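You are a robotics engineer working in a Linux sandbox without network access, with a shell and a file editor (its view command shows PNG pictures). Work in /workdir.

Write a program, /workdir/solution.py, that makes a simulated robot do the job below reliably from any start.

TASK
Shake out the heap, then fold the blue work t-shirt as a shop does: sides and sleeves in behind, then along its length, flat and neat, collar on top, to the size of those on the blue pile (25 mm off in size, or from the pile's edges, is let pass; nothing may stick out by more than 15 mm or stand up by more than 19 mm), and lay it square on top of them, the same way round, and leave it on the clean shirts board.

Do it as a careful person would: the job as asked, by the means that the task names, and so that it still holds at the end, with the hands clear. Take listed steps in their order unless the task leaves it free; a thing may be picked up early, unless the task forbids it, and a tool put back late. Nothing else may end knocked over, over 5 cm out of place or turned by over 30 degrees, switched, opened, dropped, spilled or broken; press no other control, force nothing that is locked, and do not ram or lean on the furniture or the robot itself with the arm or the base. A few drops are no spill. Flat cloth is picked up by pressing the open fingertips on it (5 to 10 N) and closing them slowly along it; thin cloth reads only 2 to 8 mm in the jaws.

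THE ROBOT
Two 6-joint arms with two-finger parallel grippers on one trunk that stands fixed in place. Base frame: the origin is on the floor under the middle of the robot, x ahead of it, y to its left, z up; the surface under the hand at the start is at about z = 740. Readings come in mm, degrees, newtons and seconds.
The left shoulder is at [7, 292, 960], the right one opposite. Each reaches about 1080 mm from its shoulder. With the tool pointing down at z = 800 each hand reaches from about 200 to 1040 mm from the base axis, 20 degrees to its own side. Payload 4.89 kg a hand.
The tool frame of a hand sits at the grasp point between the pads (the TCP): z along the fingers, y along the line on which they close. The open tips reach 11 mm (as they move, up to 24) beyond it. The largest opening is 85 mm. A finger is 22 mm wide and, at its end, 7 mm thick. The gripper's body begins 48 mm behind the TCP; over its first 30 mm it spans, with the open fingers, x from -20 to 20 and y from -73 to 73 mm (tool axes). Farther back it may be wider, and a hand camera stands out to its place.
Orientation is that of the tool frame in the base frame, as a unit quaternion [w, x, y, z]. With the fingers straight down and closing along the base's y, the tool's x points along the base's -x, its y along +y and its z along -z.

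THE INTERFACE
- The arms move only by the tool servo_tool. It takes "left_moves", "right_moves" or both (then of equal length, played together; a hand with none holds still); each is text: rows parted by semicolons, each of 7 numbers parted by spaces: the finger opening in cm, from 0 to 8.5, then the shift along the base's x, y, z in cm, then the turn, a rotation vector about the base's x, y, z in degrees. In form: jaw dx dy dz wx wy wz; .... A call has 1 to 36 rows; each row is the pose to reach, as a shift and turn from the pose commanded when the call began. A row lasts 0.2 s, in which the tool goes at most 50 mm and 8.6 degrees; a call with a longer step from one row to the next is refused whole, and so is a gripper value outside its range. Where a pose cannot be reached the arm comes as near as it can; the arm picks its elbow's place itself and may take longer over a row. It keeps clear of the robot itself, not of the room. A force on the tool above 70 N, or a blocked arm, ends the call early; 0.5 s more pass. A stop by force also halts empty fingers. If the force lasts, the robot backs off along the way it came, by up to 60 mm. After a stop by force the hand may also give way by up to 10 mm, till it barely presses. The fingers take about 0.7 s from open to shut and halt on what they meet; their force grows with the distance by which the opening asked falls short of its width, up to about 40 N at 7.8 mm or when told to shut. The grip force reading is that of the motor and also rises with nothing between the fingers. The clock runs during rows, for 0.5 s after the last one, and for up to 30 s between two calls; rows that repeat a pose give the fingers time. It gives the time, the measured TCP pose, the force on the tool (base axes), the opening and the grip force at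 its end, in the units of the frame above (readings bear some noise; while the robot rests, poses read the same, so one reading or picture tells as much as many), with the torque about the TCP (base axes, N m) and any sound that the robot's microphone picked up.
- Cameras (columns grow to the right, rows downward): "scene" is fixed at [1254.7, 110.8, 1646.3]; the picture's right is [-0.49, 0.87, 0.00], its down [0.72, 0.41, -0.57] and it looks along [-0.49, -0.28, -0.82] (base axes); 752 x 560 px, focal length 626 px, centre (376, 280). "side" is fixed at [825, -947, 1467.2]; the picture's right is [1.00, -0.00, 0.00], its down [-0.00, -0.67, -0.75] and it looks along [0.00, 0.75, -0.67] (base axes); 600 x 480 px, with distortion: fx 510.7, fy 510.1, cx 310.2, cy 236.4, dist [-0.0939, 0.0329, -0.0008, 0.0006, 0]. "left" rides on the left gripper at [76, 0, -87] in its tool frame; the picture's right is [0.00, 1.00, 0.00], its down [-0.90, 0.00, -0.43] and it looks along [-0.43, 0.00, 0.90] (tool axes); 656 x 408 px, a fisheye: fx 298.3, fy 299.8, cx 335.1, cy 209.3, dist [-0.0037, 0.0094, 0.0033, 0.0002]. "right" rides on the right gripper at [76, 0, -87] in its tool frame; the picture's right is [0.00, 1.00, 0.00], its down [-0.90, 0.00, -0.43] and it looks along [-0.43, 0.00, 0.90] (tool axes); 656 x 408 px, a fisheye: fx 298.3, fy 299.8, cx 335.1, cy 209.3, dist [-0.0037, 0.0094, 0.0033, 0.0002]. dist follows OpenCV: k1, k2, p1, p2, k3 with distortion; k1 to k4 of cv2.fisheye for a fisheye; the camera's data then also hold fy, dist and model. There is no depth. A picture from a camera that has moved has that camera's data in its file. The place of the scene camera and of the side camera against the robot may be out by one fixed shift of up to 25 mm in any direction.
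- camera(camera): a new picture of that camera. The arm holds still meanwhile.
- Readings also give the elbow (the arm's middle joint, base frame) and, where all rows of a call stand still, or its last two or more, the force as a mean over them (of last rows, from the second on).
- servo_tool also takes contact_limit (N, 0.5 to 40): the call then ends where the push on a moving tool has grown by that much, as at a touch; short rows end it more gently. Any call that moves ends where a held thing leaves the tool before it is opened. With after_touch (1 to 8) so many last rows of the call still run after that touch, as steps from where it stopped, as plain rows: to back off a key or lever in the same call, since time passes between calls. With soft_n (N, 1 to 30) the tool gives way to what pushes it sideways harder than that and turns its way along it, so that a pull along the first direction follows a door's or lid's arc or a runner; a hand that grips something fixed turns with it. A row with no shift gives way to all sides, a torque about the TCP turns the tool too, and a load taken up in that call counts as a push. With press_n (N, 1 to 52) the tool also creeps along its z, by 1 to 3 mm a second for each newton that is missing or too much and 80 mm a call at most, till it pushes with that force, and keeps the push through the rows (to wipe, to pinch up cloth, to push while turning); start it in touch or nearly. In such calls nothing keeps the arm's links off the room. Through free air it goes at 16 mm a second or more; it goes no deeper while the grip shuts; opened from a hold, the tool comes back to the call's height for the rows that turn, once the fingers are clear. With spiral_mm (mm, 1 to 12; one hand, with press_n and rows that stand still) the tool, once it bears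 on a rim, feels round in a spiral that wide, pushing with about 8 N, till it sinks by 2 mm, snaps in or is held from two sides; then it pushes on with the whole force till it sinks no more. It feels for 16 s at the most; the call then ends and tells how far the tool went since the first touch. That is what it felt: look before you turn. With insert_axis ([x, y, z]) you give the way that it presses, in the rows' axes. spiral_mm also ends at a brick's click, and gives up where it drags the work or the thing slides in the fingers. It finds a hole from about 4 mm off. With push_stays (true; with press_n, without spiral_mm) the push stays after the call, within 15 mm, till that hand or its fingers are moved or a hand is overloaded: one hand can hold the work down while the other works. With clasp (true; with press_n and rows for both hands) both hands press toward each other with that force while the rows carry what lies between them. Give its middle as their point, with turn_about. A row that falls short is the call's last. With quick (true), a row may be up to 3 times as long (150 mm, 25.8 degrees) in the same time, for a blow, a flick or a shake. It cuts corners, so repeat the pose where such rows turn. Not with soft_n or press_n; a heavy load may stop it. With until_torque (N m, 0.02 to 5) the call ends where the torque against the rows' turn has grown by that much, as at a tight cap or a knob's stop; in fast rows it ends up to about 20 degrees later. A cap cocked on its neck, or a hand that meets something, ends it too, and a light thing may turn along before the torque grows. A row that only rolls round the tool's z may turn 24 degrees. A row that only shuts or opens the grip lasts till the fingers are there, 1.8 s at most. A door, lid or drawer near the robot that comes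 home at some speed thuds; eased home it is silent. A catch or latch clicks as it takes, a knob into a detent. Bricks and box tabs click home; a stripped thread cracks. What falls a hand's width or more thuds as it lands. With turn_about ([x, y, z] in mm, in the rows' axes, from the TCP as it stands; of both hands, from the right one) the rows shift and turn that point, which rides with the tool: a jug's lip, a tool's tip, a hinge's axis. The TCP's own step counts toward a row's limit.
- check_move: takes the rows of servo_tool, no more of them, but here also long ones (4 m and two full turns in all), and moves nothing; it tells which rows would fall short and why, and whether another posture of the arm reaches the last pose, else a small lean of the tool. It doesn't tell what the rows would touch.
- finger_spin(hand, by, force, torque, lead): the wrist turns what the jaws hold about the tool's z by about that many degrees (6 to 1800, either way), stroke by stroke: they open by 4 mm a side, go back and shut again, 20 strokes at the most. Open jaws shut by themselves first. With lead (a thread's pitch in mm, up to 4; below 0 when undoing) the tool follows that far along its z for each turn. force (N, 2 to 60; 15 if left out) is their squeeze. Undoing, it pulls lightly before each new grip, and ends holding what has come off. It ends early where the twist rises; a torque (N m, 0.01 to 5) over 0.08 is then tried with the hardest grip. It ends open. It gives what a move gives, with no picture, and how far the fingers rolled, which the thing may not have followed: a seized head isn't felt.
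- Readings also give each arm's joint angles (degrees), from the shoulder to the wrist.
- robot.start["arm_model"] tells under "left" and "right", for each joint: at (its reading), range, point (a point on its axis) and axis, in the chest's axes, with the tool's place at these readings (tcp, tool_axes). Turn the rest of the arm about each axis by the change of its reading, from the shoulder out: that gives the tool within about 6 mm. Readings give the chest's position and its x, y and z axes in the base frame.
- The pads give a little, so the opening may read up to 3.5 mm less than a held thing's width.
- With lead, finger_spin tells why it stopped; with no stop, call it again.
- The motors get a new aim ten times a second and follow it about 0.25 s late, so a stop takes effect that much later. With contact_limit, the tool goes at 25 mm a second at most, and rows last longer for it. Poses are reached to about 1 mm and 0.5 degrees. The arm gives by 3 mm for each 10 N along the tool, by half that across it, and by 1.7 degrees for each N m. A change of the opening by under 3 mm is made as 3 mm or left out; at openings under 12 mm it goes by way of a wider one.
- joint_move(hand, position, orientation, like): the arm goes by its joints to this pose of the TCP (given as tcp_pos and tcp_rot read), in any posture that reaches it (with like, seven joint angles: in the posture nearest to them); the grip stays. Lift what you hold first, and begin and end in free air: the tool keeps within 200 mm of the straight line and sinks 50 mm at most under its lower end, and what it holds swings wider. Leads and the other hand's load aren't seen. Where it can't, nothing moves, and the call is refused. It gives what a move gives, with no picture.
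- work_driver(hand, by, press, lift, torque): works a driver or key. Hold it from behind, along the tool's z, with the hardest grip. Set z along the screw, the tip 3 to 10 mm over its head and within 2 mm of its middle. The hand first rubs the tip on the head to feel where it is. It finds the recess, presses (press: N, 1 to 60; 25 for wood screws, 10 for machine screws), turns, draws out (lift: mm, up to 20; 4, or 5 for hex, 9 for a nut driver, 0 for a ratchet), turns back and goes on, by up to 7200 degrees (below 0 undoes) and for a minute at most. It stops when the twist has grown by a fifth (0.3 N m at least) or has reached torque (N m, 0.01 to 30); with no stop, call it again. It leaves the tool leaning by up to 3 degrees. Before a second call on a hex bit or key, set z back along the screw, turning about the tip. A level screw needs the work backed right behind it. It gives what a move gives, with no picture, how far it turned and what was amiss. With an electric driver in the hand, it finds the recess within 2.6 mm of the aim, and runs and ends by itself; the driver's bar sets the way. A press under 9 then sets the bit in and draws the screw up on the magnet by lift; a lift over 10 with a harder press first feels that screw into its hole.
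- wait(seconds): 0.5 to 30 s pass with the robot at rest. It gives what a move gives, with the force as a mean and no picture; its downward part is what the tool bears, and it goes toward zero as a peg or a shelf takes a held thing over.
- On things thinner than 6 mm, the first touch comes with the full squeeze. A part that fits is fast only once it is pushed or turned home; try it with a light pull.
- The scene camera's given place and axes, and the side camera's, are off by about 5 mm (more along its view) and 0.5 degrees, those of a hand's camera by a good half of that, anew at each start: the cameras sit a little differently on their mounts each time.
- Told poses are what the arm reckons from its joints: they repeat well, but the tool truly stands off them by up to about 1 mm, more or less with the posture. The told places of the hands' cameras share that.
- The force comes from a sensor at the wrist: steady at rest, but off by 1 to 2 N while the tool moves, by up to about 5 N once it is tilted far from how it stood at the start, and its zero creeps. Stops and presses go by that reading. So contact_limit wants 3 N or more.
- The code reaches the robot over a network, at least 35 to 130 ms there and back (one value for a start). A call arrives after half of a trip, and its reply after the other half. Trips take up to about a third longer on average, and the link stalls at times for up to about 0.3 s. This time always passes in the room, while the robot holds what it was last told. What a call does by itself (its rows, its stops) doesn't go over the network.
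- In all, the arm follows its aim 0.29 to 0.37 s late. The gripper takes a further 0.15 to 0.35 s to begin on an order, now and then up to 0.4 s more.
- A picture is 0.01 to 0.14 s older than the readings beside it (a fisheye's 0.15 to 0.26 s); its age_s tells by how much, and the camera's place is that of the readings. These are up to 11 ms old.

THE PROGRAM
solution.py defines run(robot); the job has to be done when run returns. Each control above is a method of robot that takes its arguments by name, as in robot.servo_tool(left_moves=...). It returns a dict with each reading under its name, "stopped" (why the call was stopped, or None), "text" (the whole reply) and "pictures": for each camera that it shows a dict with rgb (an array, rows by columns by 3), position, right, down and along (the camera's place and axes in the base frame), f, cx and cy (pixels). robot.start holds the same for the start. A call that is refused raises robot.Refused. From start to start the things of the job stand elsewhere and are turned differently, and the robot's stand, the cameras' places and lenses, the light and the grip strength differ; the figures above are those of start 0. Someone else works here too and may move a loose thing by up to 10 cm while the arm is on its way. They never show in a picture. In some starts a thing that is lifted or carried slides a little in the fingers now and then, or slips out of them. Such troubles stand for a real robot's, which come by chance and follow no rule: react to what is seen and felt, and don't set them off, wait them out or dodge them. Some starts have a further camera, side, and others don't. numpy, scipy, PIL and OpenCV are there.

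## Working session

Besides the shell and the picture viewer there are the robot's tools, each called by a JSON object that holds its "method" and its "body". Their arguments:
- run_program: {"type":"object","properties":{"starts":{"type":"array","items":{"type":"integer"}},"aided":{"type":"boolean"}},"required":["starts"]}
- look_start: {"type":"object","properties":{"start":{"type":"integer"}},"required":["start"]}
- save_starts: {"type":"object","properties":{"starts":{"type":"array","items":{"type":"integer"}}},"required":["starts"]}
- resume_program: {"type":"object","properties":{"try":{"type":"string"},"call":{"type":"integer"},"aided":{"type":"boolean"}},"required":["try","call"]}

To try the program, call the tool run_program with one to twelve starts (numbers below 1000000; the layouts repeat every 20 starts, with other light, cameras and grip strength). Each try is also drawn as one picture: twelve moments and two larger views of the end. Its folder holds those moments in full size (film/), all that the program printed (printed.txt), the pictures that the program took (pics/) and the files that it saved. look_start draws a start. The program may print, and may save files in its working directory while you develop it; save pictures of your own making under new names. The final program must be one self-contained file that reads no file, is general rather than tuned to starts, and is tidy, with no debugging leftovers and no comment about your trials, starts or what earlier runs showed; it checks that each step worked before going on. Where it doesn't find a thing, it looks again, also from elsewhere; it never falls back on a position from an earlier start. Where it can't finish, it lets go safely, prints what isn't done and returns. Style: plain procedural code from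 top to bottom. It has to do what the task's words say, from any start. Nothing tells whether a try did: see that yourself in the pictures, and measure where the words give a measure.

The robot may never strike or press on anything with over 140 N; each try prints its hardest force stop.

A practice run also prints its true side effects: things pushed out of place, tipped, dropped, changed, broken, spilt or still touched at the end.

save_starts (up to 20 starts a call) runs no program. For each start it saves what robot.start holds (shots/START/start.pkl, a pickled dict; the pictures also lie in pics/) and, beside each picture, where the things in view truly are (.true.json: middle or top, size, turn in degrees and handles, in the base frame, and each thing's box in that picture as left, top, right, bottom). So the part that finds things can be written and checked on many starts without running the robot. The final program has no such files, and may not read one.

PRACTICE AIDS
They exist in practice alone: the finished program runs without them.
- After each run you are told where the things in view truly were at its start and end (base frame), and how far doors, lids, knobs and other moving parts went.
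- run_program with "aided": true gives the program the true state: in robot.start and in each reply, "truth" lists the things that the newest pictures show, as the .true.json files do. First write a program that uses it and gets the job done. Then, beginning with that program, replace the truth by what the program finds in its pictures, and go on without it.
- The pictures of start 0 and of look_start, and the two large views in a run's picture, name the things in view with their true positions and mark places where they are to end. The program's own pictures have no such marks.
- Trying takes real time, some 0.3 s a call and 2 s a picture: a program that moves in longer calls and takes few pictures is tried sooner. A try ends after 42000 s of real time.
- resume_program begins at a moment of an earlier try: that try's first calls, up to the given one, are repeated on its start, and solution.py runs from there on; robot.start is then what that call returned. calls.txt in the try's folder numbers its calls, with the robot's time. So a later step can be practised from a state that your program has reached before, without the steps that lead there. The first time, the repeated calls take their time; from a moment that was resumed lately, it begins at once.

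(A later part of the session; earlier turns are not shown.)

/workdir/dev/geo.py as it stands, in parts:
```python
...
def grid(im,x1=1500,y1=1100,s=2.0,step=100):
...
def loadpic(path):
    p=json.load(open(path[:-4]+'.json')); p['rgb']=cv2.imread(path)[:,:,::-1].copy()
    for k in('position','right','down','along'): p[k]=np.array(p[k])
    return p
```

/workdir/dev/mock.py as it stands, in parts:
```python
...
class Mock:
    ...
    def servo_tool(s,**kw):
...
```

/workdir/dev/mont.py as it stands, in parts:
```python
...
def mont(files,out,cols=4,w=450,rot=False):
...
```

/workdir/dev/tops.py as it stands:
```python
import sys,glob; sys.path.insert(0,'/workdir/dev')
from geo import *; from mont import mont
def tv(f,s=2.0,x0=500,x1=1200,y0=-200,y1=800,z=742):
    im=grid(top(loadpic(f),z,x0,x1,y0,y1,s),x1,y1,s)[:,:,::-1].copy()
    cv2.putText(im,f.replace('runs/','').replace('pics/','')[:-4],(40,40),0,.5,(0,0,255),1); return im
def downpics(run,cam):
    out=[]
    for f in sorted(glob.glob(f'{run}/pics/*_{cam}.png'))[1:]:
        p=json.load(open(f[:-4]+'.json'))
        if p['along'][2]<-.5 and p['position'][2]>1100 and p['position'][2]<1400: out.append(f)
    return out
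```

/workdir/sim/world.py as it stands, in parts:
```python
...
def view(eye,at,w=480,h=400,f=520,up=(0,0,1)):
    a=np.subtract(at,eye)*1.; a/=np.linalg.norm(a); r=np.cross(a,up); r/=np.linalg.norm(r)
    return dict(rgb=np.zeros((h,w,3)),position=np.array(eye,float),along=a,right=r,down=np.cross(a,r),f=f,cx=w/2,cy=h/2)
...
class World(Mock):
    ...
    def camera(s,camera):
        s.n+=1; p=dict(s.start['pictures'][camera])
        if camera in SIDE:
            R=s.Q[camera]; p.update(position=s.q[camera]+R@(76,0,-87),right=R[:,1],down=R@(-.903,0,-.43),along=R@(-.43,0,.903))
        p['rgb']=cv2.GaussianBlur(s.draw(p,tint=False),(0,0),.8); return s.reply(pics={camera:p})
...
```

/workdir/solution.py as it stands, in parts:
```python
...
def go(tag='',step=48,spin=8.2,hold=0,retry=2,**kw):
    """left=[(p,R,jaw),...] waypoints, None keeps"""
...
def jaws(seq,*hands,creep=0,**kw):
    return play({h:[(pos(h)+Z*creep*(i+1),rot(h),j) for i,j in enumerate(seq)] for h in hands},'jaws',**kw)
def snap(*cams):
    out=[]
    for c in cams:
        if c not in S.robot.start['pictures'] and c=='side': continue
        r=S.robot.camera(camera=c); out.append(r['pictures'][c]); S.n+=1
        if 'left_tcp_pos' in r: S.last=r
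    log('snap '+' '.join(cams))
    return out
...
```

View /workdir/v/m.png

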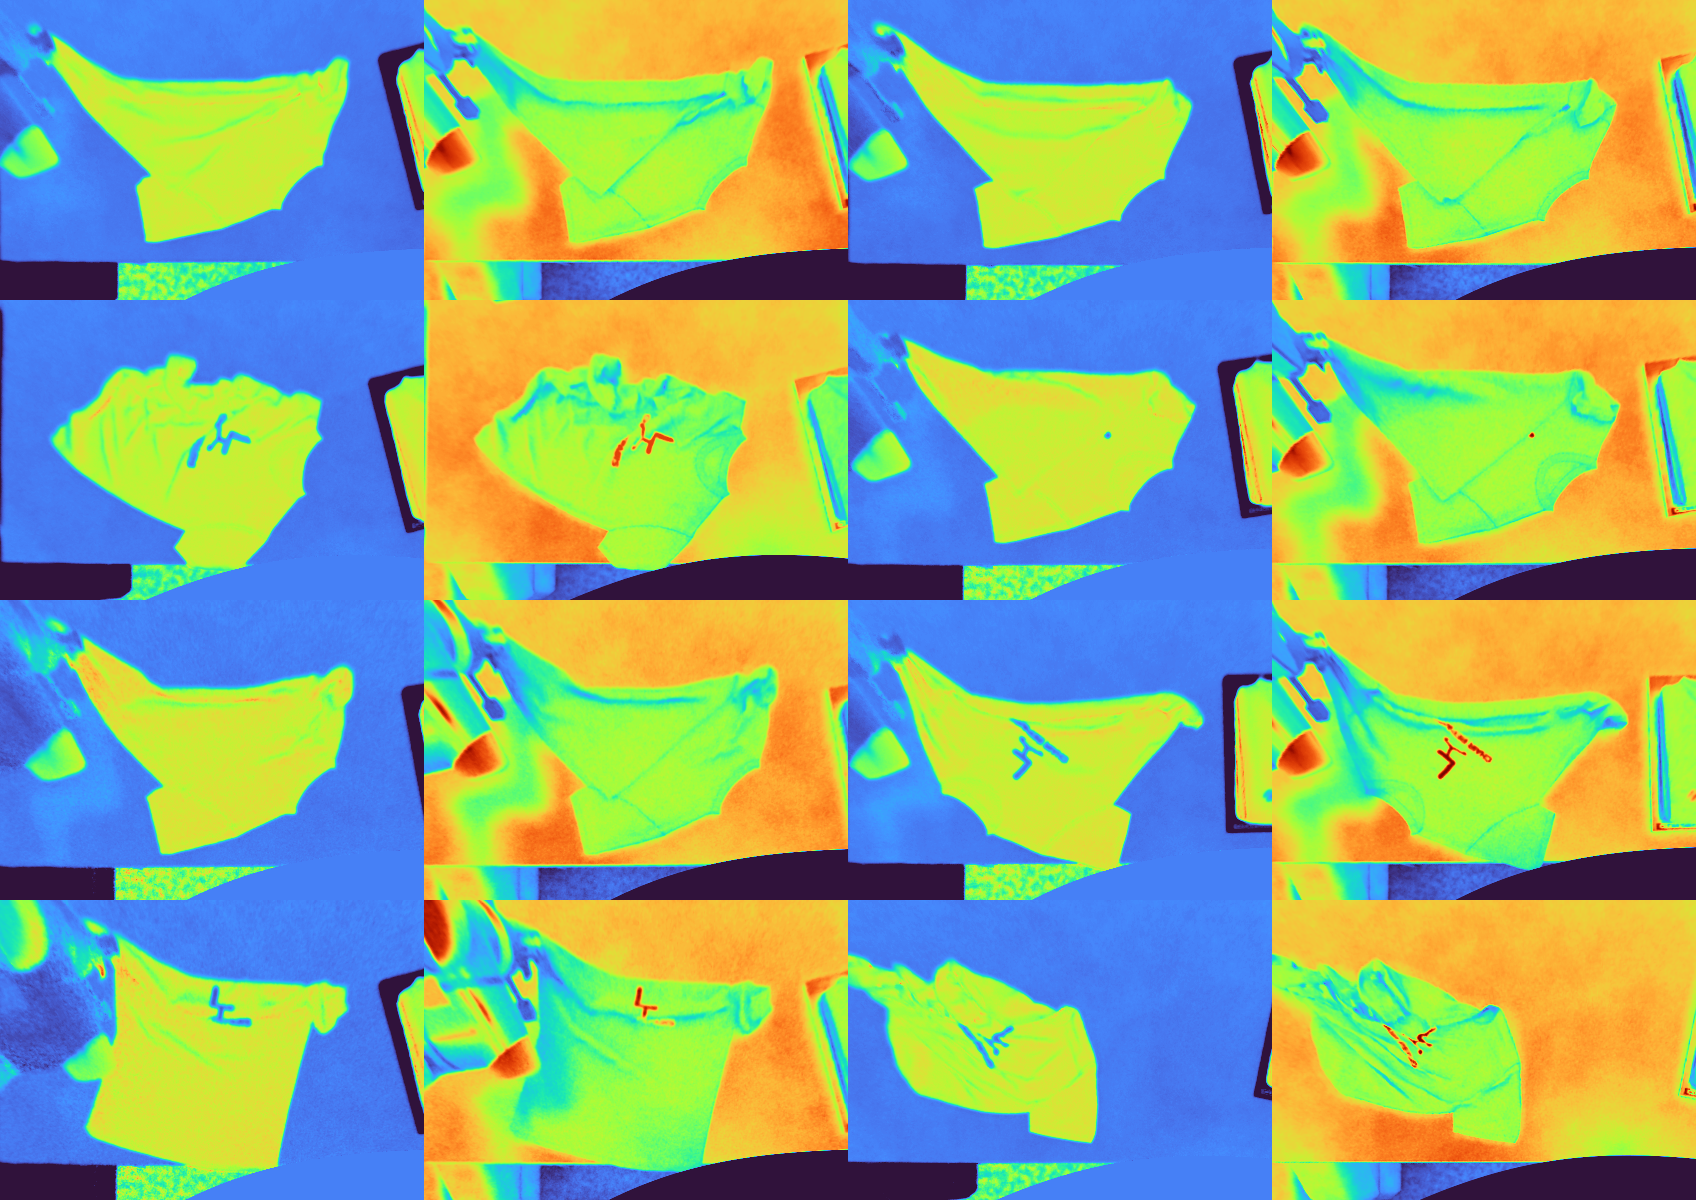

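```bash
cd /workdir; cat runs/*/log.txt runs/*/printed.txt 2>/dev/null | grep -o -E "(stopped[^;]*|row [0-9]+ .*|the [a-z ]*hand .*)" | sed 's/[0-9]\+/N/g' | cut -c1-260 | sort | uniq -c | sort -rn | head -20; head -5 runs/006_start0/calls.txt | cut -c1-300; grep -h -i "left the" runs/*/log.txt runs/*/printed.txt | cut -c1-400 | head
```

```text
     24 stopped in row N (left hand): the force on the tool passed its limit at N N (the readings are from after the stop)
      9 stopped in row N (right hand): the arm was blocked (forearm on something outside)
      4 stopped in row N (right hand): the held thing left the tool
      4 stopped in row N (right hand): the force on the tool changed by as much as was asked
      3 stopped in row N (right hand): the arm was blocked
      1 stopped', 'text', 't', 'left_tcp_pos', 'left_tcp_rot', 'left_wrist_force', 'left_ft_torque', 'left_width', 'left_finger_force', 'left_joint angles', 'left_elbow', 'right_tcp_pos', 'right_tcp_rot', 'right_wrist_force', 'right_ft_torque', 'right_width', 'right_f
1 3.5 s servo_tool
2 6.0 s servo_tool
3 9.1 s servo_tool
4 11.4 s servo_tool
5 11.5 s camera
[    19s t=7.8] up l:[589, 113, 1042] F[-0.2, -0.5, 0.1] w85.1 g0.1 r:[776, -290, 853] F[0.5, -0.3, -0.9] w85.1 g0.1 stopped in row 3 (right hand): the held thing left the tool; the commanded pose is now the measured one stopped in row 3 (right hand): the held thing left the tool; the commanded pose is now the measured one
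[    22s t=7.8] snap scene right l:[589, 113, 1042] F[-0.2, -0.5, 0.1] w85.1 g0.1 r:[776, -290, 853] F[0.5, -0.3, -0.9] w85.1 g0.1 stopped in row 3 (right hand): the held thing left the tool; the commanded pose is now the measured one stopped in row 3 (right hand): the held thing left the tool; the commanded pose is now the measured one
```

```bash
cd /workdir; cat > dev/prog.py <<'E'
"""Shake out a heaped t-shirt, fold it as a shop does and lay it on the folded pile.

Lengths are in mm and angles in degrees, all in the base frame.
"""
from types import SimpleNamespace

import cv2
import numpy as np
from scipy import ndimage
from scipy.optimize import least_squares
from scipy.spatial.transform import Rotation

HANDS = ("left", "right")
SIDE = {"left": 1, "right": -1}
X, Y, Z = np.eye(3)
TABLE = 740.0

# The arms: first joint, reach of upper arm and forearm, fingertips beyond the TCP.
BASE = {hand: np.array([60.0, 420.0 * SIDE[hand], 960.0]) for hand in HANDS}
REACH = 805.0
TIP = 24.0
DOWN = np.diag([-1.0, 1.0, -1.0])

# The cut of the shirt, as (across from its middle, down from the collar).
OUTLINE = np.array([(0, 13), (40, 10), (78, 0), (208, 65), (372, 177)], float)
HALF_HEM, SHIRT_LENGTH = 237.0, 650.0
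BOARD_RIM = 7.0

# Pictures are redrawn as maps of the table with this grid.
CELL = 2.5
CORNER = np.array([480.0, -760.0])
GRID = (CORNER + CELL * np.moveaxis(np.mgrid[:308, :608], 0, -1)).astype(np.float32)

PINCH = 36.0      # opening from which flat cloth is pinched; half of it ends up in the jaws

S = SimpleNamespace()   # the robot, its last reply and what has been measured so far


class Setback(Exception):
    """A step did not work out."""


# ---------------------------------------------------------------- geometry

def vec(*values):
    return np.array(values, float)


def unit(v):
    return v / max(np.linalg.norm(v), 1e-9)


def heading(angle):
    return vec(np.cos(np.radians(angle)), np.sin(np.radians(angle)))


def azimuth(v):
    return np.degrees(np.arctan2(v[1], v[0]))


def wrap(angle):
    return (angle + 180) % 360 - 180


def left_of(v):
    return vec(-v[1], v[0])


def turn(x, y, z):
    return cv2.Rodrigues(np.radians(vec(x, y, z)))[0]


# ---------------------------------------------------------------- arms

def spot(x, y, height, az=0.0, lean=(0, 0), jaw=0.0):
    """A waypoint: the fingertips' place and height over the table, the heading across the
    jaws, the tool's lean towards x and y, and the opening."""
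    return vec(x, y, height, az, lean[0], lean[1], jaw)


def changed(base, shift=(0, 0, 0), jaw=None):
    return np.r_[base[:3] + shift, base[3:6], base[6] if jaw is None else jaw]


def stretch(hand, tcp, axes):
    """How far upper arm and forearm have to reach for this tool pose."""
    z = axes[:, 2]
    wrist = tcp - 242 * z - BASE[hand]
    offset = np.degrees(np.arcsin(134 / max(np.hypot(wrist[0], wrist[1]), 135)))
    out = heading(azimuth(wrist) + SIDE[hand] * offset)
    wrist = wrist - 100 * unit(vec(-z[2] * out[0], -z[2] * out[1], z[:2] @ out))
    return np.hypot(wrist[:2] @ out, wrist[2])


def leaning_pose(way, lean):
    axes = turn(lean[1], -lean[0], 0) @ turn(0, 0, way[3]) @ DOWN
    return way[:3] + TABLE * Z - TIP * axes[:, 2], axes


def needed_lean(hand, way, towards, most=85.0):
    """The least further lean in this direction with which the hand reaches the waypoint."""
    def reaches(angle):
        return stretch(hand, *leaning_pose(way, way[4:6] + angle * towards)) < REACH
    low, high = 0.0, 0.0 if reaches(0) else most
    while high - low > 0.3:
        middle = (low + high) / 2
        low, high = (low, middle) if reaches(middle) else (middle, high)
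    return high


def tool_pose(hand, way):
    outward = unit(way[:2] - BASE[hand][:2])
    return leaning_pose(way, way[4:6] + needed_lean(hand, way, outward) * outward)


def measured(hand):
    w, x, y, z = S.last[hand + "_tcp_rot"]
    return vec(*S.last[hand + "_tcp_pos"]), Rotation.from_quat([x, y, z, w]).as_matrix()


def here(hand):
    """The waypoint at which the hand stands."""
    tcp, axes = measured(hand)
    tips = tcp + TIP * axes[:, 2] - TABLE * Z
    lean = np.degrees(np.arccos(np.clip(-axes[2, 2], -1, 1))) * unit(axes[:2, 2])
    az = azimuth(-(turn(-lean[1], lean[0], 0) @ axes)[:, 0])
    outward = azimuth(tips - BASE[hand])
    return spot(*tips, outward + wrap(az - outward), lean, S.jaw[hand])


def send(rows, **options):
    """Play rows of (opening, shift, turn) for one hand or both."""
    moves = {hand + "_moves": "; ".join(
        " ".join(f"{value:.3f}" for value in (row[0] / 10, *row[1:4] / 10, *row[4:]))
        for row in np.array(rows[hand], float)) for hand in rows}
    S.last = S.robot.servo_tool(**moves, **options)
    for hand in rows:
        S.jaw[hand] = rows[hand][-1][0]
    log(options)  # DBG
    stop = S.last["stopped"] or ""
    if "limit" in stop or "blocked" in stop:
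        raise Setback("a hand met something hard")


def sample(paths, step):
    """Tool poses along the hands' paths, a row apart, and the leg that each belongs to."""
    spin = 8.3 if step <= 48 else min(24.0, step / 4)
    poses = {hand: [(*measured(hand), S.jaw[hand])] for hand in paths}
    start = {hand: here(hand) for hand in paths}
    legs = [0]
    for leg in range(max(map(len, paths.values()))):
        goal = {hand: path[min(leg, len(path) - 1)] for hand, path in paths.items()}
        span = max(max(np.linalg.norm((goal[hand] - start[hand])[:3]) / step,
                       np.linalg.norm((goal[hand] - start[hand])[3:6]) / spin) for hand in paths)
        count = max(1, int(np.ceil(span)))
        for share in np.arange(1, count + 1) / count:
            aim = {hand: tool_pose(hand, start[hand] + share * (goal[hand] - start[hand]))
                   for hand in paths}
            jump = {hand: (aim[hand][0] - poses[hand][-1][0], np.degrees(
                cv2.Rodrigues(aim[hand][1] @ poses[hand][-1][1].T)[0].ravel())) for hand in paths}
            parts = max(1, *(int(np.ceil(max(np.linalg.norm(shift) / (49 if step <= 48 else 140),
                                             np.linalg.norm(angle) / (8.5 if step <= 48 else 25))))
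                             for shift, angle in jump.values()))
            for hand, (shift, angle) in jump.items():
                tcp, axes, _ = poses[hand][-1]
                poses[hand] += [(tcp + shift * k / parts, turn(*angle * k / parts) @ axes,
                                 goal[hand][6]) for k in range(1, parts + 1)]
            legs += [leg] * parts
        start = goal
    return poses, legs


def move(step=45.0, rest=0, **paths):
    """Take the hands through their waypoints together, at `step` mm a row at most."""
    for _ in range(5):
        poses, legs = sample(paths, step)
        whole = len(legs) <= 37
        rows = {}
        for hand, ((tcp0, axes0, _), *ahead) in poses.items():
            ahead = (ahead + ahead[-1:] * rest)[:36]
            turns = Rotation.from_matrix([axes @ axes0.T for _, axes, _ in ahead])
            rows[hand] = [(jaw, *tcp - tcp0, *angle) for (tcp, _, jaw), angle
                          in zip(ahead, turns.as_rotvec(degrees=True))]
        send(rows, **({"quick": True} if step > 48 else {}))
        off = sum(np.linalg.norm(vec(*(pose[0] for pose in poses[hand])) - measured(hand)[0], axis=1)
                  for hand in paths)
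        if whole and off[-1] < 25 and not S.last["stopped"]:
            return
        leg = legs[min(int(off[:37].argmin()) + 1, len(legs) - 1)]
        paths = {hand: path[min(leg, len(path) - 1):] for hand, path in paths.items()}
    raise Setback("an arm did not get to its place")


def work_jaws(hands, openings, **options):
    """Step the fingers through these openings; the hair of a shift keeps each row short."""
    send({hand: [(opening, *(0.3 * (k % 2 - 0.5) * 2 * measured(hand)[1][:, 0]), 0, 0, 0)
                 for k, opening in enumerate(openings)] for hand in hands}, **options)


def holds(hand):
    return S.jaw[hand] == 0 and S.last[hand + "_width"] > 0.8


def check_hold(*hands):
    for hand in hands:
        if not holds(hand):
            raise Setback(f"the {hand} hand lost the cloth")


def shake(hands, depth):
    send({hand: [(0, 0, 0, -depth * low, 0, 0, 0) for low in (1, 0, 1, 0, 0, 0)] for hand in hands},
         quick=True)
    check_hold(*hands)


def let_go(*hands, opening=40.0, back=45.0):
    """Open the fingers and draw them straight out of the cloth."""
    send({hand: [(opening, 0, 0, 0, 0, 0, 0)] + [(opening, *-back * share * measured(hand)[1][:, 2], 0, 0, 0)
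                                                  for share in (0.25, 0.6, 1)] for hand in hands})


def pinch_spot(hand, place, az, opening):
    """Both fingertips just over the cloth; for reach the tool may only tilt across the jaws."""
    way = spot(*place, 4 - 0.0011 * opening ** 2, az, jaw=opening)
    across = heading(az) * np.sign(heading(az) @ (place - BASE[hand][:2]))
    tilt = needed_lean(hand, changed(way, 20 * Z), across, most=36)
    if tilt >= 36:
        raise Setback("the cloth lies out of reach")
    return spot(*place, way[2] + 11 * np.sin(np.radians(tilt)), az, tilt * across, opening)


def pinch(opening=PINCH, **grips):
    """Pinch flat cloth off the table; each grip is a place and the heading of the ridge."""
    down = {hand: pinch_spot(hand, place, az, opening) for hand, (place, az) in grips.items()}
    move(70, **{hand: [changed(way, up * Z) for up in (80, 30, 8, 0)] for hand, way in down.items()})
    for _ in range(2):
        work_jaws(down, [opening] * 3 + list(np.linspace(opening, 0, 7)[1:]) + [0] * 4, press_n=7)
        down = {hand: way for hand, way in down.items() if not holds(hand)}
        if not down:
            return
        move(**{hand: [changed(way, 15 * Z, jaw=0), changed(way, 16 * Z), changed(way, 17 * Z),
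                       changed(way, 18 * Z), way] for hand, way in down.items()})
    raise Setback("the fingers did not catch the cloth")


# ---------------------------------------------------------------- seeing

def table_map(picture, height):
    """A hand camera's picture redrawn on the level plane at this height over the table."""
    frame = np.array([picture["right"], picture["down"], picture["along"]], np.float32)
    offset = frame @ (vec(0, 0, TABLE + height) - picture["position"])
    x, y, z = (GRID @ frame[k, :2] + np.float32(offset[k]) for k in range(3))
    radius = np.hypot(x, y) + 1e-6
    angle = np.arctan2(radius, z)
    scale = angle * np.polyval(np.float32([*picture["dist"][::-1], 1]), angle * angle) / radius
    return cv2.remap(np.ascontiguousarray(picture["rgb"]), np.float32(picture["cx"] + picture["f"] * x * scale),
                     np.float32(picture["cy"] + picture["fy"] * y * scale), cv2.INTER_LINEAR)


def colours(picture, height=0.0):
    """That map with the colours taken relative to the bare table's."""
    rgb = table_map(picture, height).astype(np.float32)
    some = rgb[::5, ::5].reshape(-1, 3)
    some = some[(some.min(axis=1) > 60) & (np.ptp(some, axis=1) < 0.22 * some.max(axis=1))]
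    if len(some) < 200:
        raise Setback("the table is not in view")
    return rgb / np.median(some, axis=0)


def photo(hand):
    S.last = S.robot.camera(camera=hand)
    log("photo " + hand)  # DBG
    return S.last["pictures"][hand]


def blueness(tone):
    return (tone[..., 2] - tone[..., 0]) / (tone[..., 2] + tone[..., 0] + 0.1)


def cloth_in(tone):
    """Where the blue cloth is; the arms' light blue caps are brighter than it."""
    blue = blueness(tone) > 0.135
    caps = cv2.morphologyEx(np.uint8((blueness(tone) > 0.2) & (tone[..., 1] > 1.05)),
                            cv2.MORPH_OPEN, np.ones((5, 5), np.uint8))
    return blue & (cv2.dilate(caps, np.ones((15, 15), np.uint8)) == 0) & (tone[..., 2] > 0.2)


def patches(mask, least=4000.0):
    """The mask's connected patches with their holes filled, largest first."""
    mask = cv2.morphologyEx(np.uint8(mask), cv2.MORPH_OPEN, np.ones((3, 3), np.uint8))
    rims = cv2.findContours(mask, cv2.RETR_EXTERNAL, cv2.CHAIN_APPROX_NONE)[0]
    rims = sorted((rim for rim in rims if cv2.contourArea(rim) * CELL ** 2 > least),
                  key=cv2.contourArea, reverse=True)
    return [cv2.drawContours(np.zeros_like(mask), [rim], 0, 1, -1) > 0 for rim in rims]


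def rim_of(patch):
    rim = max(cv2.findContours(np.uint8(patch), cv2.RETR_EXTERNAL, cv2.CHAIN_APPROX_NONE)[0], key=len)
    return CORNER + CELL * rim[:, 0, ::-1]


def depth_map(patch):
    """How far inside the patch each cell lies; below zero outside."""
    inside, outside = (cv2.distanceTransform(np.uint8(part), cv2.DIST_L2, 5) for part in (patch, ~patch))
    return CELL * np.where(patch, inside - 0.5, 0.5 - outside)


def read(values, points):
    cells = np.moveaxis((np.asarray(points) - CORNER) / CELL, -1, 0)
    return ndimage.map_coordinates(values, cells, order=1, mode="nearest")


def over_table(y):
    """A waypoint from which a hand's camera overlooks the table at y."""
    return spot(S.edge + 20, y, 440, 0, (20, 0), 85)


def see_shirt(**views):
    """Go to the hands' lookouts and return the shirt's patch and the colour map."""
    move(75, rest=2, **{hand: [over_table(y)] for hand, y in views.items()})
    for _ in range(2):
        maps = [colours(photo(hand)) for hand in views]
        nearer = np.abs(GRID[..., 1:] - vec(*views.values())).argmin(axis=-1)
        tone = np.where(nearer[..., None] == 0, maps[0], maps[-1])
        found = patches(cloth_in(tone) & (GRID[..., 0] > S.edge + 3) & (GRID[..., 1] > S.clear))
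        if found:
            show(tone, found[0])  # DBG
            return found[0], tone
        move(75, rest=2, **{hand: [changed(over_table(y), 60 * Z)] for hand, y in views.items()})
    raise Setback("the shirt is not in sight")


def end_of(patch, towards, inset=22.0):
    """A place just inside the patch's end in this direction, and the heading on into the cloth."""
    points = GRID[patch].astype(float)
    end = points[(points @ towards).argmax()]
    inward = unit(points[np.linalg.norm(points - end, axis=1) < 70].mean(axis=0) - end)
    place = end + inset * inward
    place[0] = max(place[0], S.edge + 28)
    mark(place)  # DBG
    return place, azimuth(inward)


def find_collar(patch):
    """Fit neck and shoulders to the patch's rim: the collar's middle and the way down the shirt."""
    across = np.linspace(-130, 130, 41)
    down = np.interp(np.abs(across), *OUTLINE.T)
    depth = depth_map(patch)

    def misfit(middle, axis):
        side = axis[..., ::-1] * (-1, 1)
        return read(depth, middle[..., None, :] + across[:, None] * side[..., None, :]
                    + down[:, None] * axis[..., None, :])

    rim = rim_of(patch)
    neck = 2 * OUTLINE[2, 0]
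    run = np.r_[0, np.cumsum(np.linalg.norm(np.diff(np.vstack([rim, rim]), axis=0), axis=1))]
    other = rim[np.searchsorted(run, run[:len(rim)] + 1.07 * neck) % len(rim)]
    middles, chords = (rim + other) / 2, other - rim
    axes = chords[:, ::-1] * (-1, 1) / (np.linalg.norm(chords, axis=1, keepdims=True) + 1e-6)
    axes[read(depth, middles + 50 * axes) < read(depth, middles - 50 * axes)] *= -1
    best = np.minimum(np.abs(misfit(middles, axes)), 15).mean(axis=1).argmin()
    fit = least_squares(lambda p: misfit(p[:2], heading(p[2])), [*middles[best], azimuth(axes[best])],
                        loss="soft_l1", diff_step=1e-3, max_nfev=15)
    error = np.minimum(np.abs(fit.fun), 15).mean()
    note("collar", fit.x.round(), "error", round(error, 2))  # DBG
    mark(*(fit.x[:2] + across[:, None] * left_of(heading(fit.x[2])) + down[:, None] * heading(fit.x[2])), size=0)  # DBG
    return (fit.x[:2], heading(fit.x[2])) if error < 2.6 else None


def near_side(axis):
    """The direction across the shirt that points to the robot."""
    return left_of(axis) * np.sign(axis[1])


def shoulder_grip(patch, collar, across):
    """The place just inside the near shoulder's edge, this far from the shirt's middle."""
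    middle, axis = collar
    down = np.interp(across, *OUTLINE.T) + np.arange(-45.0, 46)
    line = middle + across * near_side(axis) + down[:, None] * axis
    inside = read(np.float32(patch), line) > 0.5
    if inside[0] or not inside[-1]:
        raise Setback("the shoulder does not lie flat")
    place = line[inside.argmax()] + 18 * axis
    mark(place)  # DBG
    return place


def find_hem_corner(patch, collar):
    """The near corner of the hem, with the directions along the hem and up the side."""
    middle, axis = collar
    rim = rim_of(patch)
    corner = rim[(rim @ (axis + near_side(axis))).argmax()]
    ahead = (rim - corner) @ (axis - near_side(axis))
    gap = np.linalg.norm(rim - corner, axis=1)
    lines = []
    for part in (ahead > 0, ahead < 0):
        points = rim[part & (gap > 30) & (gap < 150)]
        if len(points) < 15:
            raise Setback("the hem has no clear corner")
        dx, dy, x, y = cv2.fitLine(np.float32(points), cv2.DIST_HUBER, 0, 0.01, 0.01).ravel()
        lines.append((vec(x, y), vec(dx, dy) * np.sign(vec(dx, dy) @ (vec(x, y) - corner))))
    (on_hem, hem), (on_side, side) = lines
    if abs(hem @ side) > 0.5:
        raise Setback("the hem has no clear corner")
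    meet = on_hem + hem * np.linalg.solve(np.c_[hem, -side], on_side - on_hem)[0]
    flaw = max(np.linalg.norm(meet - corner) - 10, 0) + abs(
        np.linalg.norm(meet - middle) - np.hypot(HALF_HEM, SHIRT_LENGTH)) / 2
    note("hem corner", corner.round(), meet.round(), "hem", round(azimuth(hem)), "side", round(azimuth(side)), "from collar", round(np.linalg.norm(meet - middle)), "flaw", round(flaw))  # DBG
    mark(meet, meet + 100 * hem, meet + 100 * side)  # DBG
    return SimpleNamespace(seen=corner, place=meet, hem=hem, side=side, flaw=flaw)


def shows_print(patch, tone):
    """Whether the white print on the shirt's front is in view."""
    inner = depth_map(patch) > 15
    return np.count_nonzero(inner & (blueness(tone) < 0.1) & (tone[..., 0] > 0.9)) * CELL ** 2 > 400


def pile_and_rest(tone, start):
    """The blue patch that has the wooden board round it, and the other patches."""
    wood = (blueness(tone) < -0.12) & (tone[..., 0] > 0.8) & (GRID[..., 0] > start)
    beside_wood = cv2.dilate(np.uint8(wood), np.ones((9, 9), np.uint8)) > 0
    found = patches(cloth_in(tone) & (GRID[..., 0] > start))
    touch = [np.count_nonzero(patch & beside_wood) for patch in found]
    if not found or max(touch) < 30:
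        return None, found
    return found.pop(int(np.argmax(touch))), found


def box_of(patch, yaw):
    """Middle, heading (the one nearest to `yaw`), length and width of a patch's rectangle."""
    middle, size, angle = cv2.minAreaRect(np.float32(rim_of(patch)))
    quarters = round(wrap(yaw - angle) / 90)
    length, width = size[::-1] if quarters % 2 else size
    return SimpleNamespace(middle=vec(*middle), yaw=wrap(angle + 90 * quarters),
                           length=length + CELL / 2, width=width + CELL / 2)


def pile_from_above(picture, height):
    """The rectangle of the pile's top at this height, headed towards its collar."""
    tone = colours(picture, height)
    lit = tone[..., 2] > 0.55
    found = [patch for patch in patches(cloth_in(tone) & lit, 60000)
             if np.linalg.norm(GRID[patch].mean(axis=0) - S.pile.middle) < 170]
    if not found:
        raise Setback("the pile is not in sight")
    show(tone, found[0])  # DBG
    box = box_of(found[0], S.pile.yaw)
    note("pile", height, box.middle.round(1), round(box.yaw, 1), round(box.length), round(box.width))  # DBG
    return box


def over_pile(back=60.0):
    x, y = S.pile.middle
    move(75, rest=2, right=[spot(min(x + 40 - back, 900), y + 10, 400, 90, jaw=85)])
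    return photo("right")


def find_edge(tone):
    """The x at which the table begins."""
    bare = (tone.min(axis=-1) > 0.6)[:, np.abs(GRID[0, :, 1]) < 450].mean(axis=1) > 0.4
    return float(GRID[bare.argmax(), 0, 0])


def survey():
    """Look the table over: its near edge, and where the pile and the shirt are."""
    for up in (0, 80):
        move(75, rest=2, left=[spot(560, 480, 440 + up, 0, (20, 0), 85)],
             right=[spot(560, -150, 460 + up, 0, (18, 0), 85)])
        tone = colours(photo("right"))
        S.edge = find_edge(tone)
        pile, rest = pile_and_rest(tone, S.edge + 3)
        if pile is not None and rest:
            show(tone, rest[0])  # DBG
            return pile, rest[0]
    raise Setback("the shirt and the pile are not both in sight")


def measure_pile(patch):
    """Measure the pile from two places above it, which also gives its height."""
    collar = find_collar(patch)
    S.pile = box_of(patch, 0 if collar is None else azimuth(-collar[1]))
    S.pile.middle = S.pile.middle - (20, 0)
    pictures = [over_pile(back) for back in (190, 50)]
    S.top = 40.0
    for _ in range(2):
        a, b = (pile_from_above(picture, S.top).middle for picture in pictures)
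        baseline = (pictures[1]["position"] - pictures[0]["position"])[:2]
        distance = pictures[0]["position"][2] - TABLE - S.top
        slip = (a - b) @ baseline / (baseline @ baseline)
        S.top += distance * slip / (1 + slip)
    S.pile = pile_from_above(pictures[1], S.top)
    S.size = S.pile.length, S.pile.width
    S.clear = S.pile.middle[1] + board_half_span(S.pile.yaw) + 12
    S.collar_y = max(-60.0, S.clear + 30)
    note("edge", S.edge, "top", S.top, "clear", S.clear)  # DBG


def board_half_span(yaw):
    """How far the board reaches to the left of the pile's middle."""
    along, across = np.abs(heading(yaw))[::-1]
    return (S.size[0] / 2 + 17) * along + (S.size[1] / 2 + BOARD_RIM) * across


# ---------------------------------------------------------------- shaking out

def grab_heap(patch):
    """Take a handful from the middle of the heap with the left hand, deeper at each try."""
    depth = cv2.GaussianBlur(depth_map(patch), (0, 0), 8)
    x, y = GRID[np.unravel_index(depth.argmax(), depth.shape)] - (35, -15)
    az = azimuth(vec(x, y) - BASE["left"][:2])
    mark(vec(x, y))  # DBG
    for height in (75, 35):
        move(70, left=[spot(x, y, up, az, jaw=40) for up in (220, 130, height + 15, height)],
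             right=[over_table(-380)])
        work_jaws(["left"], [0] * 6)
        if holds("left"):
            return
    pinch(50, left=(vec(x, y), az))


def shake_and_take_lowest_with_right():
    """Shake the shirt from the left hand, trail its lowest end on the table and take that."""
    stand = here("left")
    move(70, left=[changed(stand, 200 * Z), spot(S.edge + 90, 40, 680, -60)])
    shake(["left"], 120)
    move(55, left=[spot(S.edge + 100, 0, 560, -90), spot(S.edge + 170, 500, 110, -90)])
    check_hold("left")
    patch, _ = see_shirt(right=0)
    pinch(50, right=end_of(patch, vec(-0.14, -0.99)))


def take_lowest_with_left():
    """Shake the shirt from the right hand and take the corner opposite; returns their distance."""
    move(left=[changed(here("left"), (0, 0, 45 - here("left")[2]))])
    let_go("left", opening=60)
    stand = here("right")
    move(75, right=[changed(stand, (0, -40, 250)), spot(S.edge + 50, 40, 790, 90)],
         left=[over_table(560)])
    shake(["right"], 120)
    move(45, right=[spot(S.edge + 70, 60, 760, 90), spot(S.edge + 130, -190, 490, 90)])
    check_hold("right")
    patch, _ = see_shirt(left=230)
    place, az = end_of(patch, vec(-0.23, 0.97))
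    pinch(50, left=(place, wrap(az + 90) - 90))
    hand = here("right")
    return hand[2] + np.linalg.norm(hand[:2] - place)


def lay_diagonal(length):
    """Spread the shirt between two opposite corners and lay it down; the right hand lets go."""
    span = min(length - 60, 690)
    note("rope", round(length), "span", round(span))  # DBG
    right = S.collar_y - 30

    def both(*points):
        return {hand: [spot(S.edge + x, right + span * (hand == "left"), height, -90 * SIDE[hand])
                       for x, height in points] for hand in HANDS}

    ways = both((30, 540))
    move(65, left=[spot(S.edge + 70, 300, 250, -90)] + ways["left"],
         right=[spot(S.edge + 70, right - 40, 540, 90)] + ways["right"])
    shake(HANDS, 90)
    peek("scene")  # DBG
    move(45, **both((20, 470), (400, 85), (405, 45)))
    check_hold("left")
    let_go("right")


def lay_from_side(span):
    """Hang the shirt from one side, collar to the right, draw it up over the table's edge and
    lay it down."""
    def both(*points):
        return {hand: [spot(S.edge + x + lead * (hand == "left"), S.collar_y + 75 + span * (hand == "left"),
                            height, -90 * SIDE[hand]) for x, lead, height in points] for hand in HANDS}

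    ways = both((0, 0, 590))
    move(60, **{hand: [changed(here(hand), 60 * Z),
                       np.r_[(here(hand)[:2] + ways[hand][0][:2]) / 2, 330, ways[hand][0][3:]]] + ways[hand]
                for hand in HANDS})
    shake(HANDS, 80)
    peek("scene", "side")  # DBG
    if VAR.get('squeegee', 1):  # DBG
        move(45, **both((-35, 0, 560), (-35, 0, 400), (220, 10, 220), (425, 45, 100), (430, 50, 30)))  # DBG
    else: move(45, **both((-30, 0, 530), (425, 45, 75), (430, 50, 30)))  # DBG
    check_hold(*HANDS)
    let_go(*HANDS)


def shake_out():
    """From the heap to a shirt held by a hem corner (left) and that side's shoulder (right)."""
    grab_heap(survey()[1] if S.heap is None else S.heap)
    S.heap = None
    shake_and_take_lowest_with_right()
    for _ in range(3):
        lay_diagonal(take_lowest_with_left())
        patch, _ = see_shirt(right=130)
        collar = find_collar(patch)
        if collar is not None and collar[1][1] > 0:
            pinch(right=(shoulder_grip(patch, collar, 190), azimuth(collar[1])))
            return
        place, az = end_of(patch, vec(-1, 0))
        pinch(50, right=(place, az))
    raise Setback("the collar did not come to light")


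def spread_face_up():
    """Lay the shirt out front upward; returns the grips on its near fold line."""
    span = 560.0
    span += VAR.get('span', 0)  # DBG
    for _ in range(4):
        lay_from_side(span)
        patch, tone = see_shirt(left=S.collar_y + 560, right=S.collar_y + 90)
        collar = find_collar(patch)
        if collar is None or collar[1][1] < 0.7:
            raise Setback("the shirt did not lie down flat")
        corner = find_hem_corner(patch, collar)
        if shows_print(patch, tone) and corner.flaw < 35:
            half = S.size[1] / 2
            return (shoulder_grip(patch, collar, half), azimuth(collar[1])), (
                corner.place + (HALF_HEM - half) * corner.hem + 18 * corner.side,
                azimuth(left_of(corner.hem)) - 180)
        shoulder = shoulder_grip(patch, collar, 190)
        hem = corner.seen + 20 * (corner.hem + corner.side)
        hem[0] = max(hem[0], S.edge + 22)
        span = np.linalg.norm(hem - shoulder) + 5
        pinch(left=(hem, -90), right=(shoulder, azimuth(collar[1])))
    raise Setback("the shirt did not come to lie front upward")


# ---------------------------------------------------------------- folding

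def fold_sides(shoulder, hem):
    """Hang the shirt from one fold line, lay the far side down and fold back over it."""
    span = np.linalg.norm(hem[0] - shoulder[0]) + 3
    note("g span", round(span))  # DBG
    pinch(right=shoulder, left=hem)
    width = S.size[1]

    def both(*points):
        return {hand: [spot(S.edge + x, S.collar_y + 52 + span * (hand == "left"), height,
                            -90 * SIDE[hand], (lean, 0)) for x, height, lean in points] for hand in HANDS}

    ways = both((170, 280, 0), (100, 530, 0))
    move(50, rest=4, **{hand: [changed(here(hand), 50 * Z)] + ways[hand] for hand in HANDS})
    check_hold(*HANDS)
    peek("scene", "side")  # DBG
    turning = width - 17
    move(35, **both((100, 504, 0), (604 - turning + 12, turning, 0), (254, turning - 43, 0),
                    (60, 36, 35), (42, 16, 45)))
    check_hold(*HANDS)
    let_go(*HANDS, opening=24)


def measure_strip():
    """Check the shirt with its sides folded in; returns the grips for the fold along its length."""
    patch, _ = see_shirt(left=S.collar_y + 520, right=S.collar_y + 200)
    collar = find_collar(patch)
    if collar is None:
        raise Setback("the collar does not lie flat")
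    middle, axis = collar
    length, width = S.size
    points = GRID[patch] - middle
    for _ in range(2):
        down, across = points @ axis, points @ near_side(axis)
        levels = np.arange(55, SHIRT_LENGTH - 40, 15)
        slices = [across[np.abs(down - level) < 4] for level in levels]
        if not all(map(len, slices)):
            raise Setback("the shirt has come out short")
        near, far = vec(*map(np.max, slices)) + CELL / 2, vec(*map(np.min, slices)) - CELL / 2
        upper = levels < length + 20
        drift = np.polyfit(levels[upper], (near + far)[upper] / 2, 1)[0]
        side = near_side(axis)
        axis = unit(axis + drift * side)
    note("strip near", near.round().astype(int).tolist(), "far", far.round().astype(int).tolist(), "length", round(down.max()), "axis", round(azimuth(axis), 1))  # DBG
    if np.abs(near - far - width).max() > VAR.get('wide', 30):
        raise Setback("the sides are not folded in evenly")
    fold = middle + length * axis
    grips = [fold + (np.interp(length, levels, edge) + inset) * side for edge, inset in ((far, 16), (near, -16))]
    mark(*grips)  # DBG
    S.collar_y = middle[1]
    return grips, azimuth(-side)


def shift_board(middle, yaw):
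    """Clasp the board by the near ends of its sides and slide it, pile and all."""
    length, width = S.size

    def beside(hand, middle, yaw, gap, height, along=0.0):
        ahead, out = heading(yaw), SIDE[hand] * left_of(heading(yaw))
        place = middle - (length / 2 - 28) * ahead + (width / 2 + BOARD_RIM + 11 + gap) * out
        return spot(*place, height + 0.12 * along, yaw - 90 * SIDE[hand], along * ahead - 8 * out)

    now = S.pile.middle, S.pile.yaw
    along = {hand: max(needed_lean(hand, beside(hand, *pose, 0, 40), heading(pose[1]), most=40)
                       for pose in (now, (middle, yaw))) for hand in HANDS}
    move(70, **{hand: [beside(hand, *now, 16, height, along[hand]) for height in (220, 100, S.top + 12)]
                for hand in HANDS})
    down = {hand: beside(hand, *now, 16, 4.5, along[hand]) for hand in HANDS}
    send({hand: [(0, *(down[hand] - here(hand))[:3] * share, 0, 0, 0) for share in (0.5, 1)]
          for hand in HANDS}, contact_limit=8)
    if S.last["stopped"]:
        move(**{hand: [changed(here(hand), 100 * Z)] for hand in HANDS})
        return
    way = np.r_[middle - S.pile.middle, 0, 0, 0, wrap(yaw - S.pile.yaw)]
    count = int(np.clip(np.linalg.norm(way[:2]) / 18, 8, 24))
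    shares = np.r_[np.zeros(9), (1 - np.cos(np.linspace(0, np.pi, count + 1)[1:])) / 2, 1]
    pivot = np.r_[S.pile.middle, measured("right")[0][2]] - measured("right")[0]
    send({hand: [(0, *share * way) for share in shares] for hand in HANDS},
         press_n=12, clasp=True, turn_about=[float(value) for value in pivot])
    out = {hand: np.r_[12 * SIDE[hand] * left_of(heading(yaw)), 0] for hand in HANDS}
    move(**{hand: [changed(here(hand), out[hand] + up * Z) for up in (1, 25, 150)] for hand in HANDS})
    S.pile.middle, S.pile.yaw = middle, yaw


def look_at_pile():
    move(75, left=[over_table(300)])
    S.pile = pile_from_above(over_pile(), S.top)


def bring_board(middle, yaw, within):
    """Slide the board until the pile stands at this place."""
    for _ in range(4):
        if np.linalg.norm(S.pile.middle - middle) < within and abs(wrap(S.pile.yaw - yaw)) < 7:
            return
        shift_board(middle, yaw)
        look_at_pile()
    raise Setback("the board did not slide into place")


def fold_onto_pile(grips, az):
    """Hang the shirt from the fold across it and lay it on the pile, collar end first."""
    length = S.size[0]
    span = np.linalg.norm(grips[0] - grips[1])
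    fold = (grips[0] + grips[1]) / 2
    ahead = heading(S.pile.yaw)
    hang = length - PINCH / 2
    pinch(left=(grips[0], az), right=(grips[1], az))

    def both(*points):
        return {hand: [spot(*(middle + SIDE[hand] * span / 2 * heading(angle)), height, angle, lean * ahead)
                       for middle, height, angle, lean in points] for hand in HANDS}

    def on_pile(along, height, lean=0):
        return S.pile.middle + along * ahead, S.top + height, S.pile.yaw + 90, lean

    high = S.top + hang + 40
    start = on_pile(length / 2 + 20, hang + 30)
    move(35, **both((fold, 50, az, 0), (fold - (0, 130), high, az, 0)))
    peek("scene", "side")  # DBG
    move(35, rest=3, **both(*((fold - (0, 130) + share * (start[0] - fold + (0, 130)), high,
                               az + min(1, 1.3 * share) * (start[2] - az), 0) for share in (0.25, 0.5, 0.75)), start))
    check_hold(*HANDS)
    peek("scene", "side")  # DBG
    end = length / 2 - hang
    move(25, **both(on_pile(length / 2 + 20, hang - 5), on_pile(end + 30, 45, 40), on_pile(end, 18, 50)))
    peek("scene", "side")  # DBG
    let_go(*HANDS, opening=24)


# ---------------------------------------------------------------- the job

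def run(robot):
    S.robot, S.last = robot, robot.start
    S.jaw = {hand: 85.0 for hand in HANDS}
    begin(robot)  # DBG
    pile, S.heap = survey()
    measure_pile(pile)
    shake_out()
    fold_sides(*spread_face_up())
    grips, az = measure_strip()
    look_at_pile()
    home = S.pile.middle, S.pile.yaw
    bring_board(vec(S.edge + S.size[0] / 2 - 20, S.collar_y - 25 - board_half_span(4)), 4, 25)
    fold_onto_pile(grips, az)
    look_at_pile()
    peek("scene", "side")  # DBG
    bring_board(*home, 20)
E
cat > dev/dbg.py <<'E'

# ---- development helpers
import time, traceback, os
IDS={0: (556, 70, 587), 1: (554, 85, 508), 2: (601, 135, 620), 3: (548, 121, 538), 4: (550, 106, 518), 5: (589, 113, 600), 6: (553, 97, 572), 7: (550, 106, 518), 8: (538, 156, 585), 9: (650, 181, 572), 10: (592, 139, 568), 11: (549, 111, 548), 12: (605, 155, 549), 13: (556, 73, 569), 14: (549, 115, 664), 15: (541, 148, 538), 16: (540, 153, 517), 17: (557, 63, 504), 18: (576, 174, 699), 19: (554, 86, 647)}
VAR={}; D=SimpleNamespace(n=0,im=None,k=0,file=None,limit=1e9,tr=None)
class Enough(BaseException): pass
def begin(robot):
    D.t0=time.time(); D.file=open('log.txt','w'); D.cpu=time.process_time()
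    name=os.path.basename(os.getcwd()); D.start=int(name.split('start')[1]) if 'start' in name else 0
    VAR.update(variant(D.start)); note(name,VAR,time.strftime('%H:%M:%S'))
def note(*a): print('     ',*a,file=D.file,flush=True)
def log(tag=''):
    import inspect
    D.n+=1; r=S.last; who='>'.join(f.function for f in inspect.stack(0)[2:5][::-1] if f.function not in('run','work','<listcomp>','<module>','send'))
    extra=[l for l in r['text'].split('\n') if not l.startswith(('t:','left_','right_','chest','left joints','right joints','truth'))] if 'photo' not in str(tag) else []
    print(f"{D.n:3d} [{time.time()-D.t0:5.0f}s t={r['t']:.1f}] {who} {tag or ''}", *(f"{h[0]}:{np.round(here(h)[:6]).astype(int).tolist()} F{np.round(r[h+'_wrist_force'],1).tolist()} w{r[h+'_width']} g{r[h+'_finger_force']:.0f}".replace(', ',',') for h in HANDS),*extra,file=D.file,flush=True)
    t=r.get('truth') or []; t=t['things'] if isinstance(t,dict) else t
    for x in t:
        if 'own_corners' in x and 'photo' in str(tag): note('   T',str(np.array(x['own_corners']+[x['neck']]).astype(int).tolist()).replace(', ',','),x['lies_open'],x['top_z'])
    if r['t']>VAR.get('limit',1e9): raise Enough()
def peek(*cams):
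    for c in cams:
        if c in S.robot.start['pictures'] or c!='side':
            try: S.last=S.robot.camera(camera=c); log('photo '+c)
            except S.robot.Refused: pass
def show(tone,patch):
    D.k+=1; D.name=f'map{D.k:02d}_{D.n:03d}.png'; D.im=np.ascontiguousarray(np.clip(tone[...,::-1]*160,0,255).astype(np.uint8))
    cv2.drawContours(D.im,cv2.findContours(np.uint8(patch),cv2.RETR_EXTERNAL,cv2.CHAIN_APPROX_NONE)[0],-1,(0,255,255),1); mark()
def mark(*pts,size=3):
    if D.im is None: return
    for p in pts: cv2.circle(D.im,tuple(int(round(v)) for v in ((p-CORNER)/CELL)[::-1]),size,(0,0,255),-1)
    cv2.imwrite(D.name,D.im[::-1,::-1])
def variant(k): return {}
work=run
def run(robot):
    try: work(robot)
    except Enough: note('time limit')
    except Exception: note(traceback.format_exc()); print(traceback.format_exc()[-300:])
    note('end',time.strftime('%H:%M:%S'),'cpu',round(time.process_time()-D.cpu,1))
E
cat > dev/mk.sh <<'E'
#!/bin/sh
# mk.sh [extra.py]: development build of solution.py
cd /workdir; cat dev/prog.py dev/dbg.py $1 > solution.py
E
cat > /tmp/v1.py <<'E'
import sys,glob,os,time; sys.path.insert(0,'/workdir/dev')
from tops import *
exec(open('/workdir/dev/prog.py').read()); exec(open('/workdir/dev/dbg.py').read())
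D.file=sys.stdout; os.makedirs('/tmp/w',exist_ok=True); os.chdir('/tmp/w'); ims=[]; S.edge=590; S.clear=-140
for k in range(12):
    for f in downpics(f'/workdir/runs/006_start{k}','right')[:2]:
        t0=time.time(); tone=colours(loadpic(f)); found=patches(cloth_in(tone)&(GRID[...,0]>find_edge(tone)+3)&(GRID[...,1]>S.clear))
        if not found: continue
        p=found[0]; t1=time.time(); show(tone,p); print(f[-32:],find_edge(tone),shows_print(p,tone)); c=find_collar(p)
        try:
            if c: shoulder_grip(p,c,190); find_hem_corner(p,c)
        except Setback as e: print(e)
        ims.append(D.im[::-1,::-1][30:290,:420].copy())
print(t1-t0,time.time()-t1); mont(ims,'/workdir/v/m.png',5,420)
E
python3 /tmp/v1.py
```

```text
ns/006_start0/pics/038_right.png 602.5 False
      collar [788.  11.  46.] error 1.31
      hem corner [1098.  648.] [1087.  520.] hem -124 side -50 from collar 591 flaw 169
ns/006_start0/pics/064_right.png 602.5 True
      collar [859.   6.  73.] error 2.24
      hem corner [858. 602.] [861. 621.] hem -9 side -125 from collar 615 flaw 47
ns/006_start1/pics/041_right.png 595.0 False
      collar [851.  13.  30.] error 5.19
ns/006_start2/pics/037_right.png 627.5 True
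      collar [1074.  267.  166.] error 5.19
ns/006_start3/pics/037_right.png 592.5 False
      collar [778.   4.  47.] error 1.63
the hem has no clear corner
ns/006_start3/pics/064_right.png 595.0 False
      collar [694.  97.  49.] error 3.45
ns/006_start4/pics/037_right.png 595.0 False
      collar [757.  30.  43.] error 1.53
the hem has no clear corner
ns/006_start4/pics/064_right.png 595.0 True
      collar [839.  -2.  75.] error 2.03
      hem corner [922. 580.] [929. 585.] hem -43 side -137 from collar 593 flaw 49
ns/006_start5/pics/038_right.png 615.0 False
      collar [727.  -9.  46.] error 1.32
      hem corner [1092.  618.] [1079.  503.] hem -119 side -45 from collar 622 flaw 140
ns/006_start5/pics/064_right.png 597.5 True
      collar [835. -15.  73.] error 2.18
      hem corner [888. 625.] [896. 650.] hem -50 side -129 from collar 667 flaw 29
ns/006_start6/pics/037_right.png 595.0 False
      collar [782.  11.  44.] error 1.47
the hem has no clear corner
ns/006_start6/pics/063_right.png 597.5 False
      collar [847.  -3.  74.] error 2.69
ns/006_start7/pics/043_right.png 595.0 False
      collar [720.  43.   6.] error 4.82
ns/006_start8/pics/042_right.png 595.0 False
      collar [913. -21. 116.] error 3.93
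ns/006_start8/pics/076_right.png 590.0 False
      collar [783. -25.  49.] error 1.35
      hem corner [1098.  585.] [1100.  453.] hem -118 side -46 from collar 573 flaw 181
ns/006_start9/pics/037_right.png 600.0 False
      collar [777.  10.  46.] error 1.26
      hem corner [1108.  638.] [1088.  524.] hem -125 side -48 from collar 601 flaw 150
ns/006_start9/pics/063_right.png 597.5 True
      collar [1099.  683.  165.] error 3.05
s/006_start10/pics/038_right.png 595.0 False
      collar [734.  32.  41.] error 1.71
      hem corner [1078.  608.] [1048.  489.] hem -130 side -58 from collar 554 flaw 181
s/006_start11/pics/037_right.png 622.5 True
      collar [719. 465. -42.] error 1.72
the hem has no clear corner
s/006_start11/pics/071_right.png 600.0 True
      collar [758.  -5.  52.] error 1.05
      hem corner [1090.  625.] [1093.  508.] hem -110 side -37 from collar 613 flaw 146
0.0650794506072998 0.12508106231689453
```

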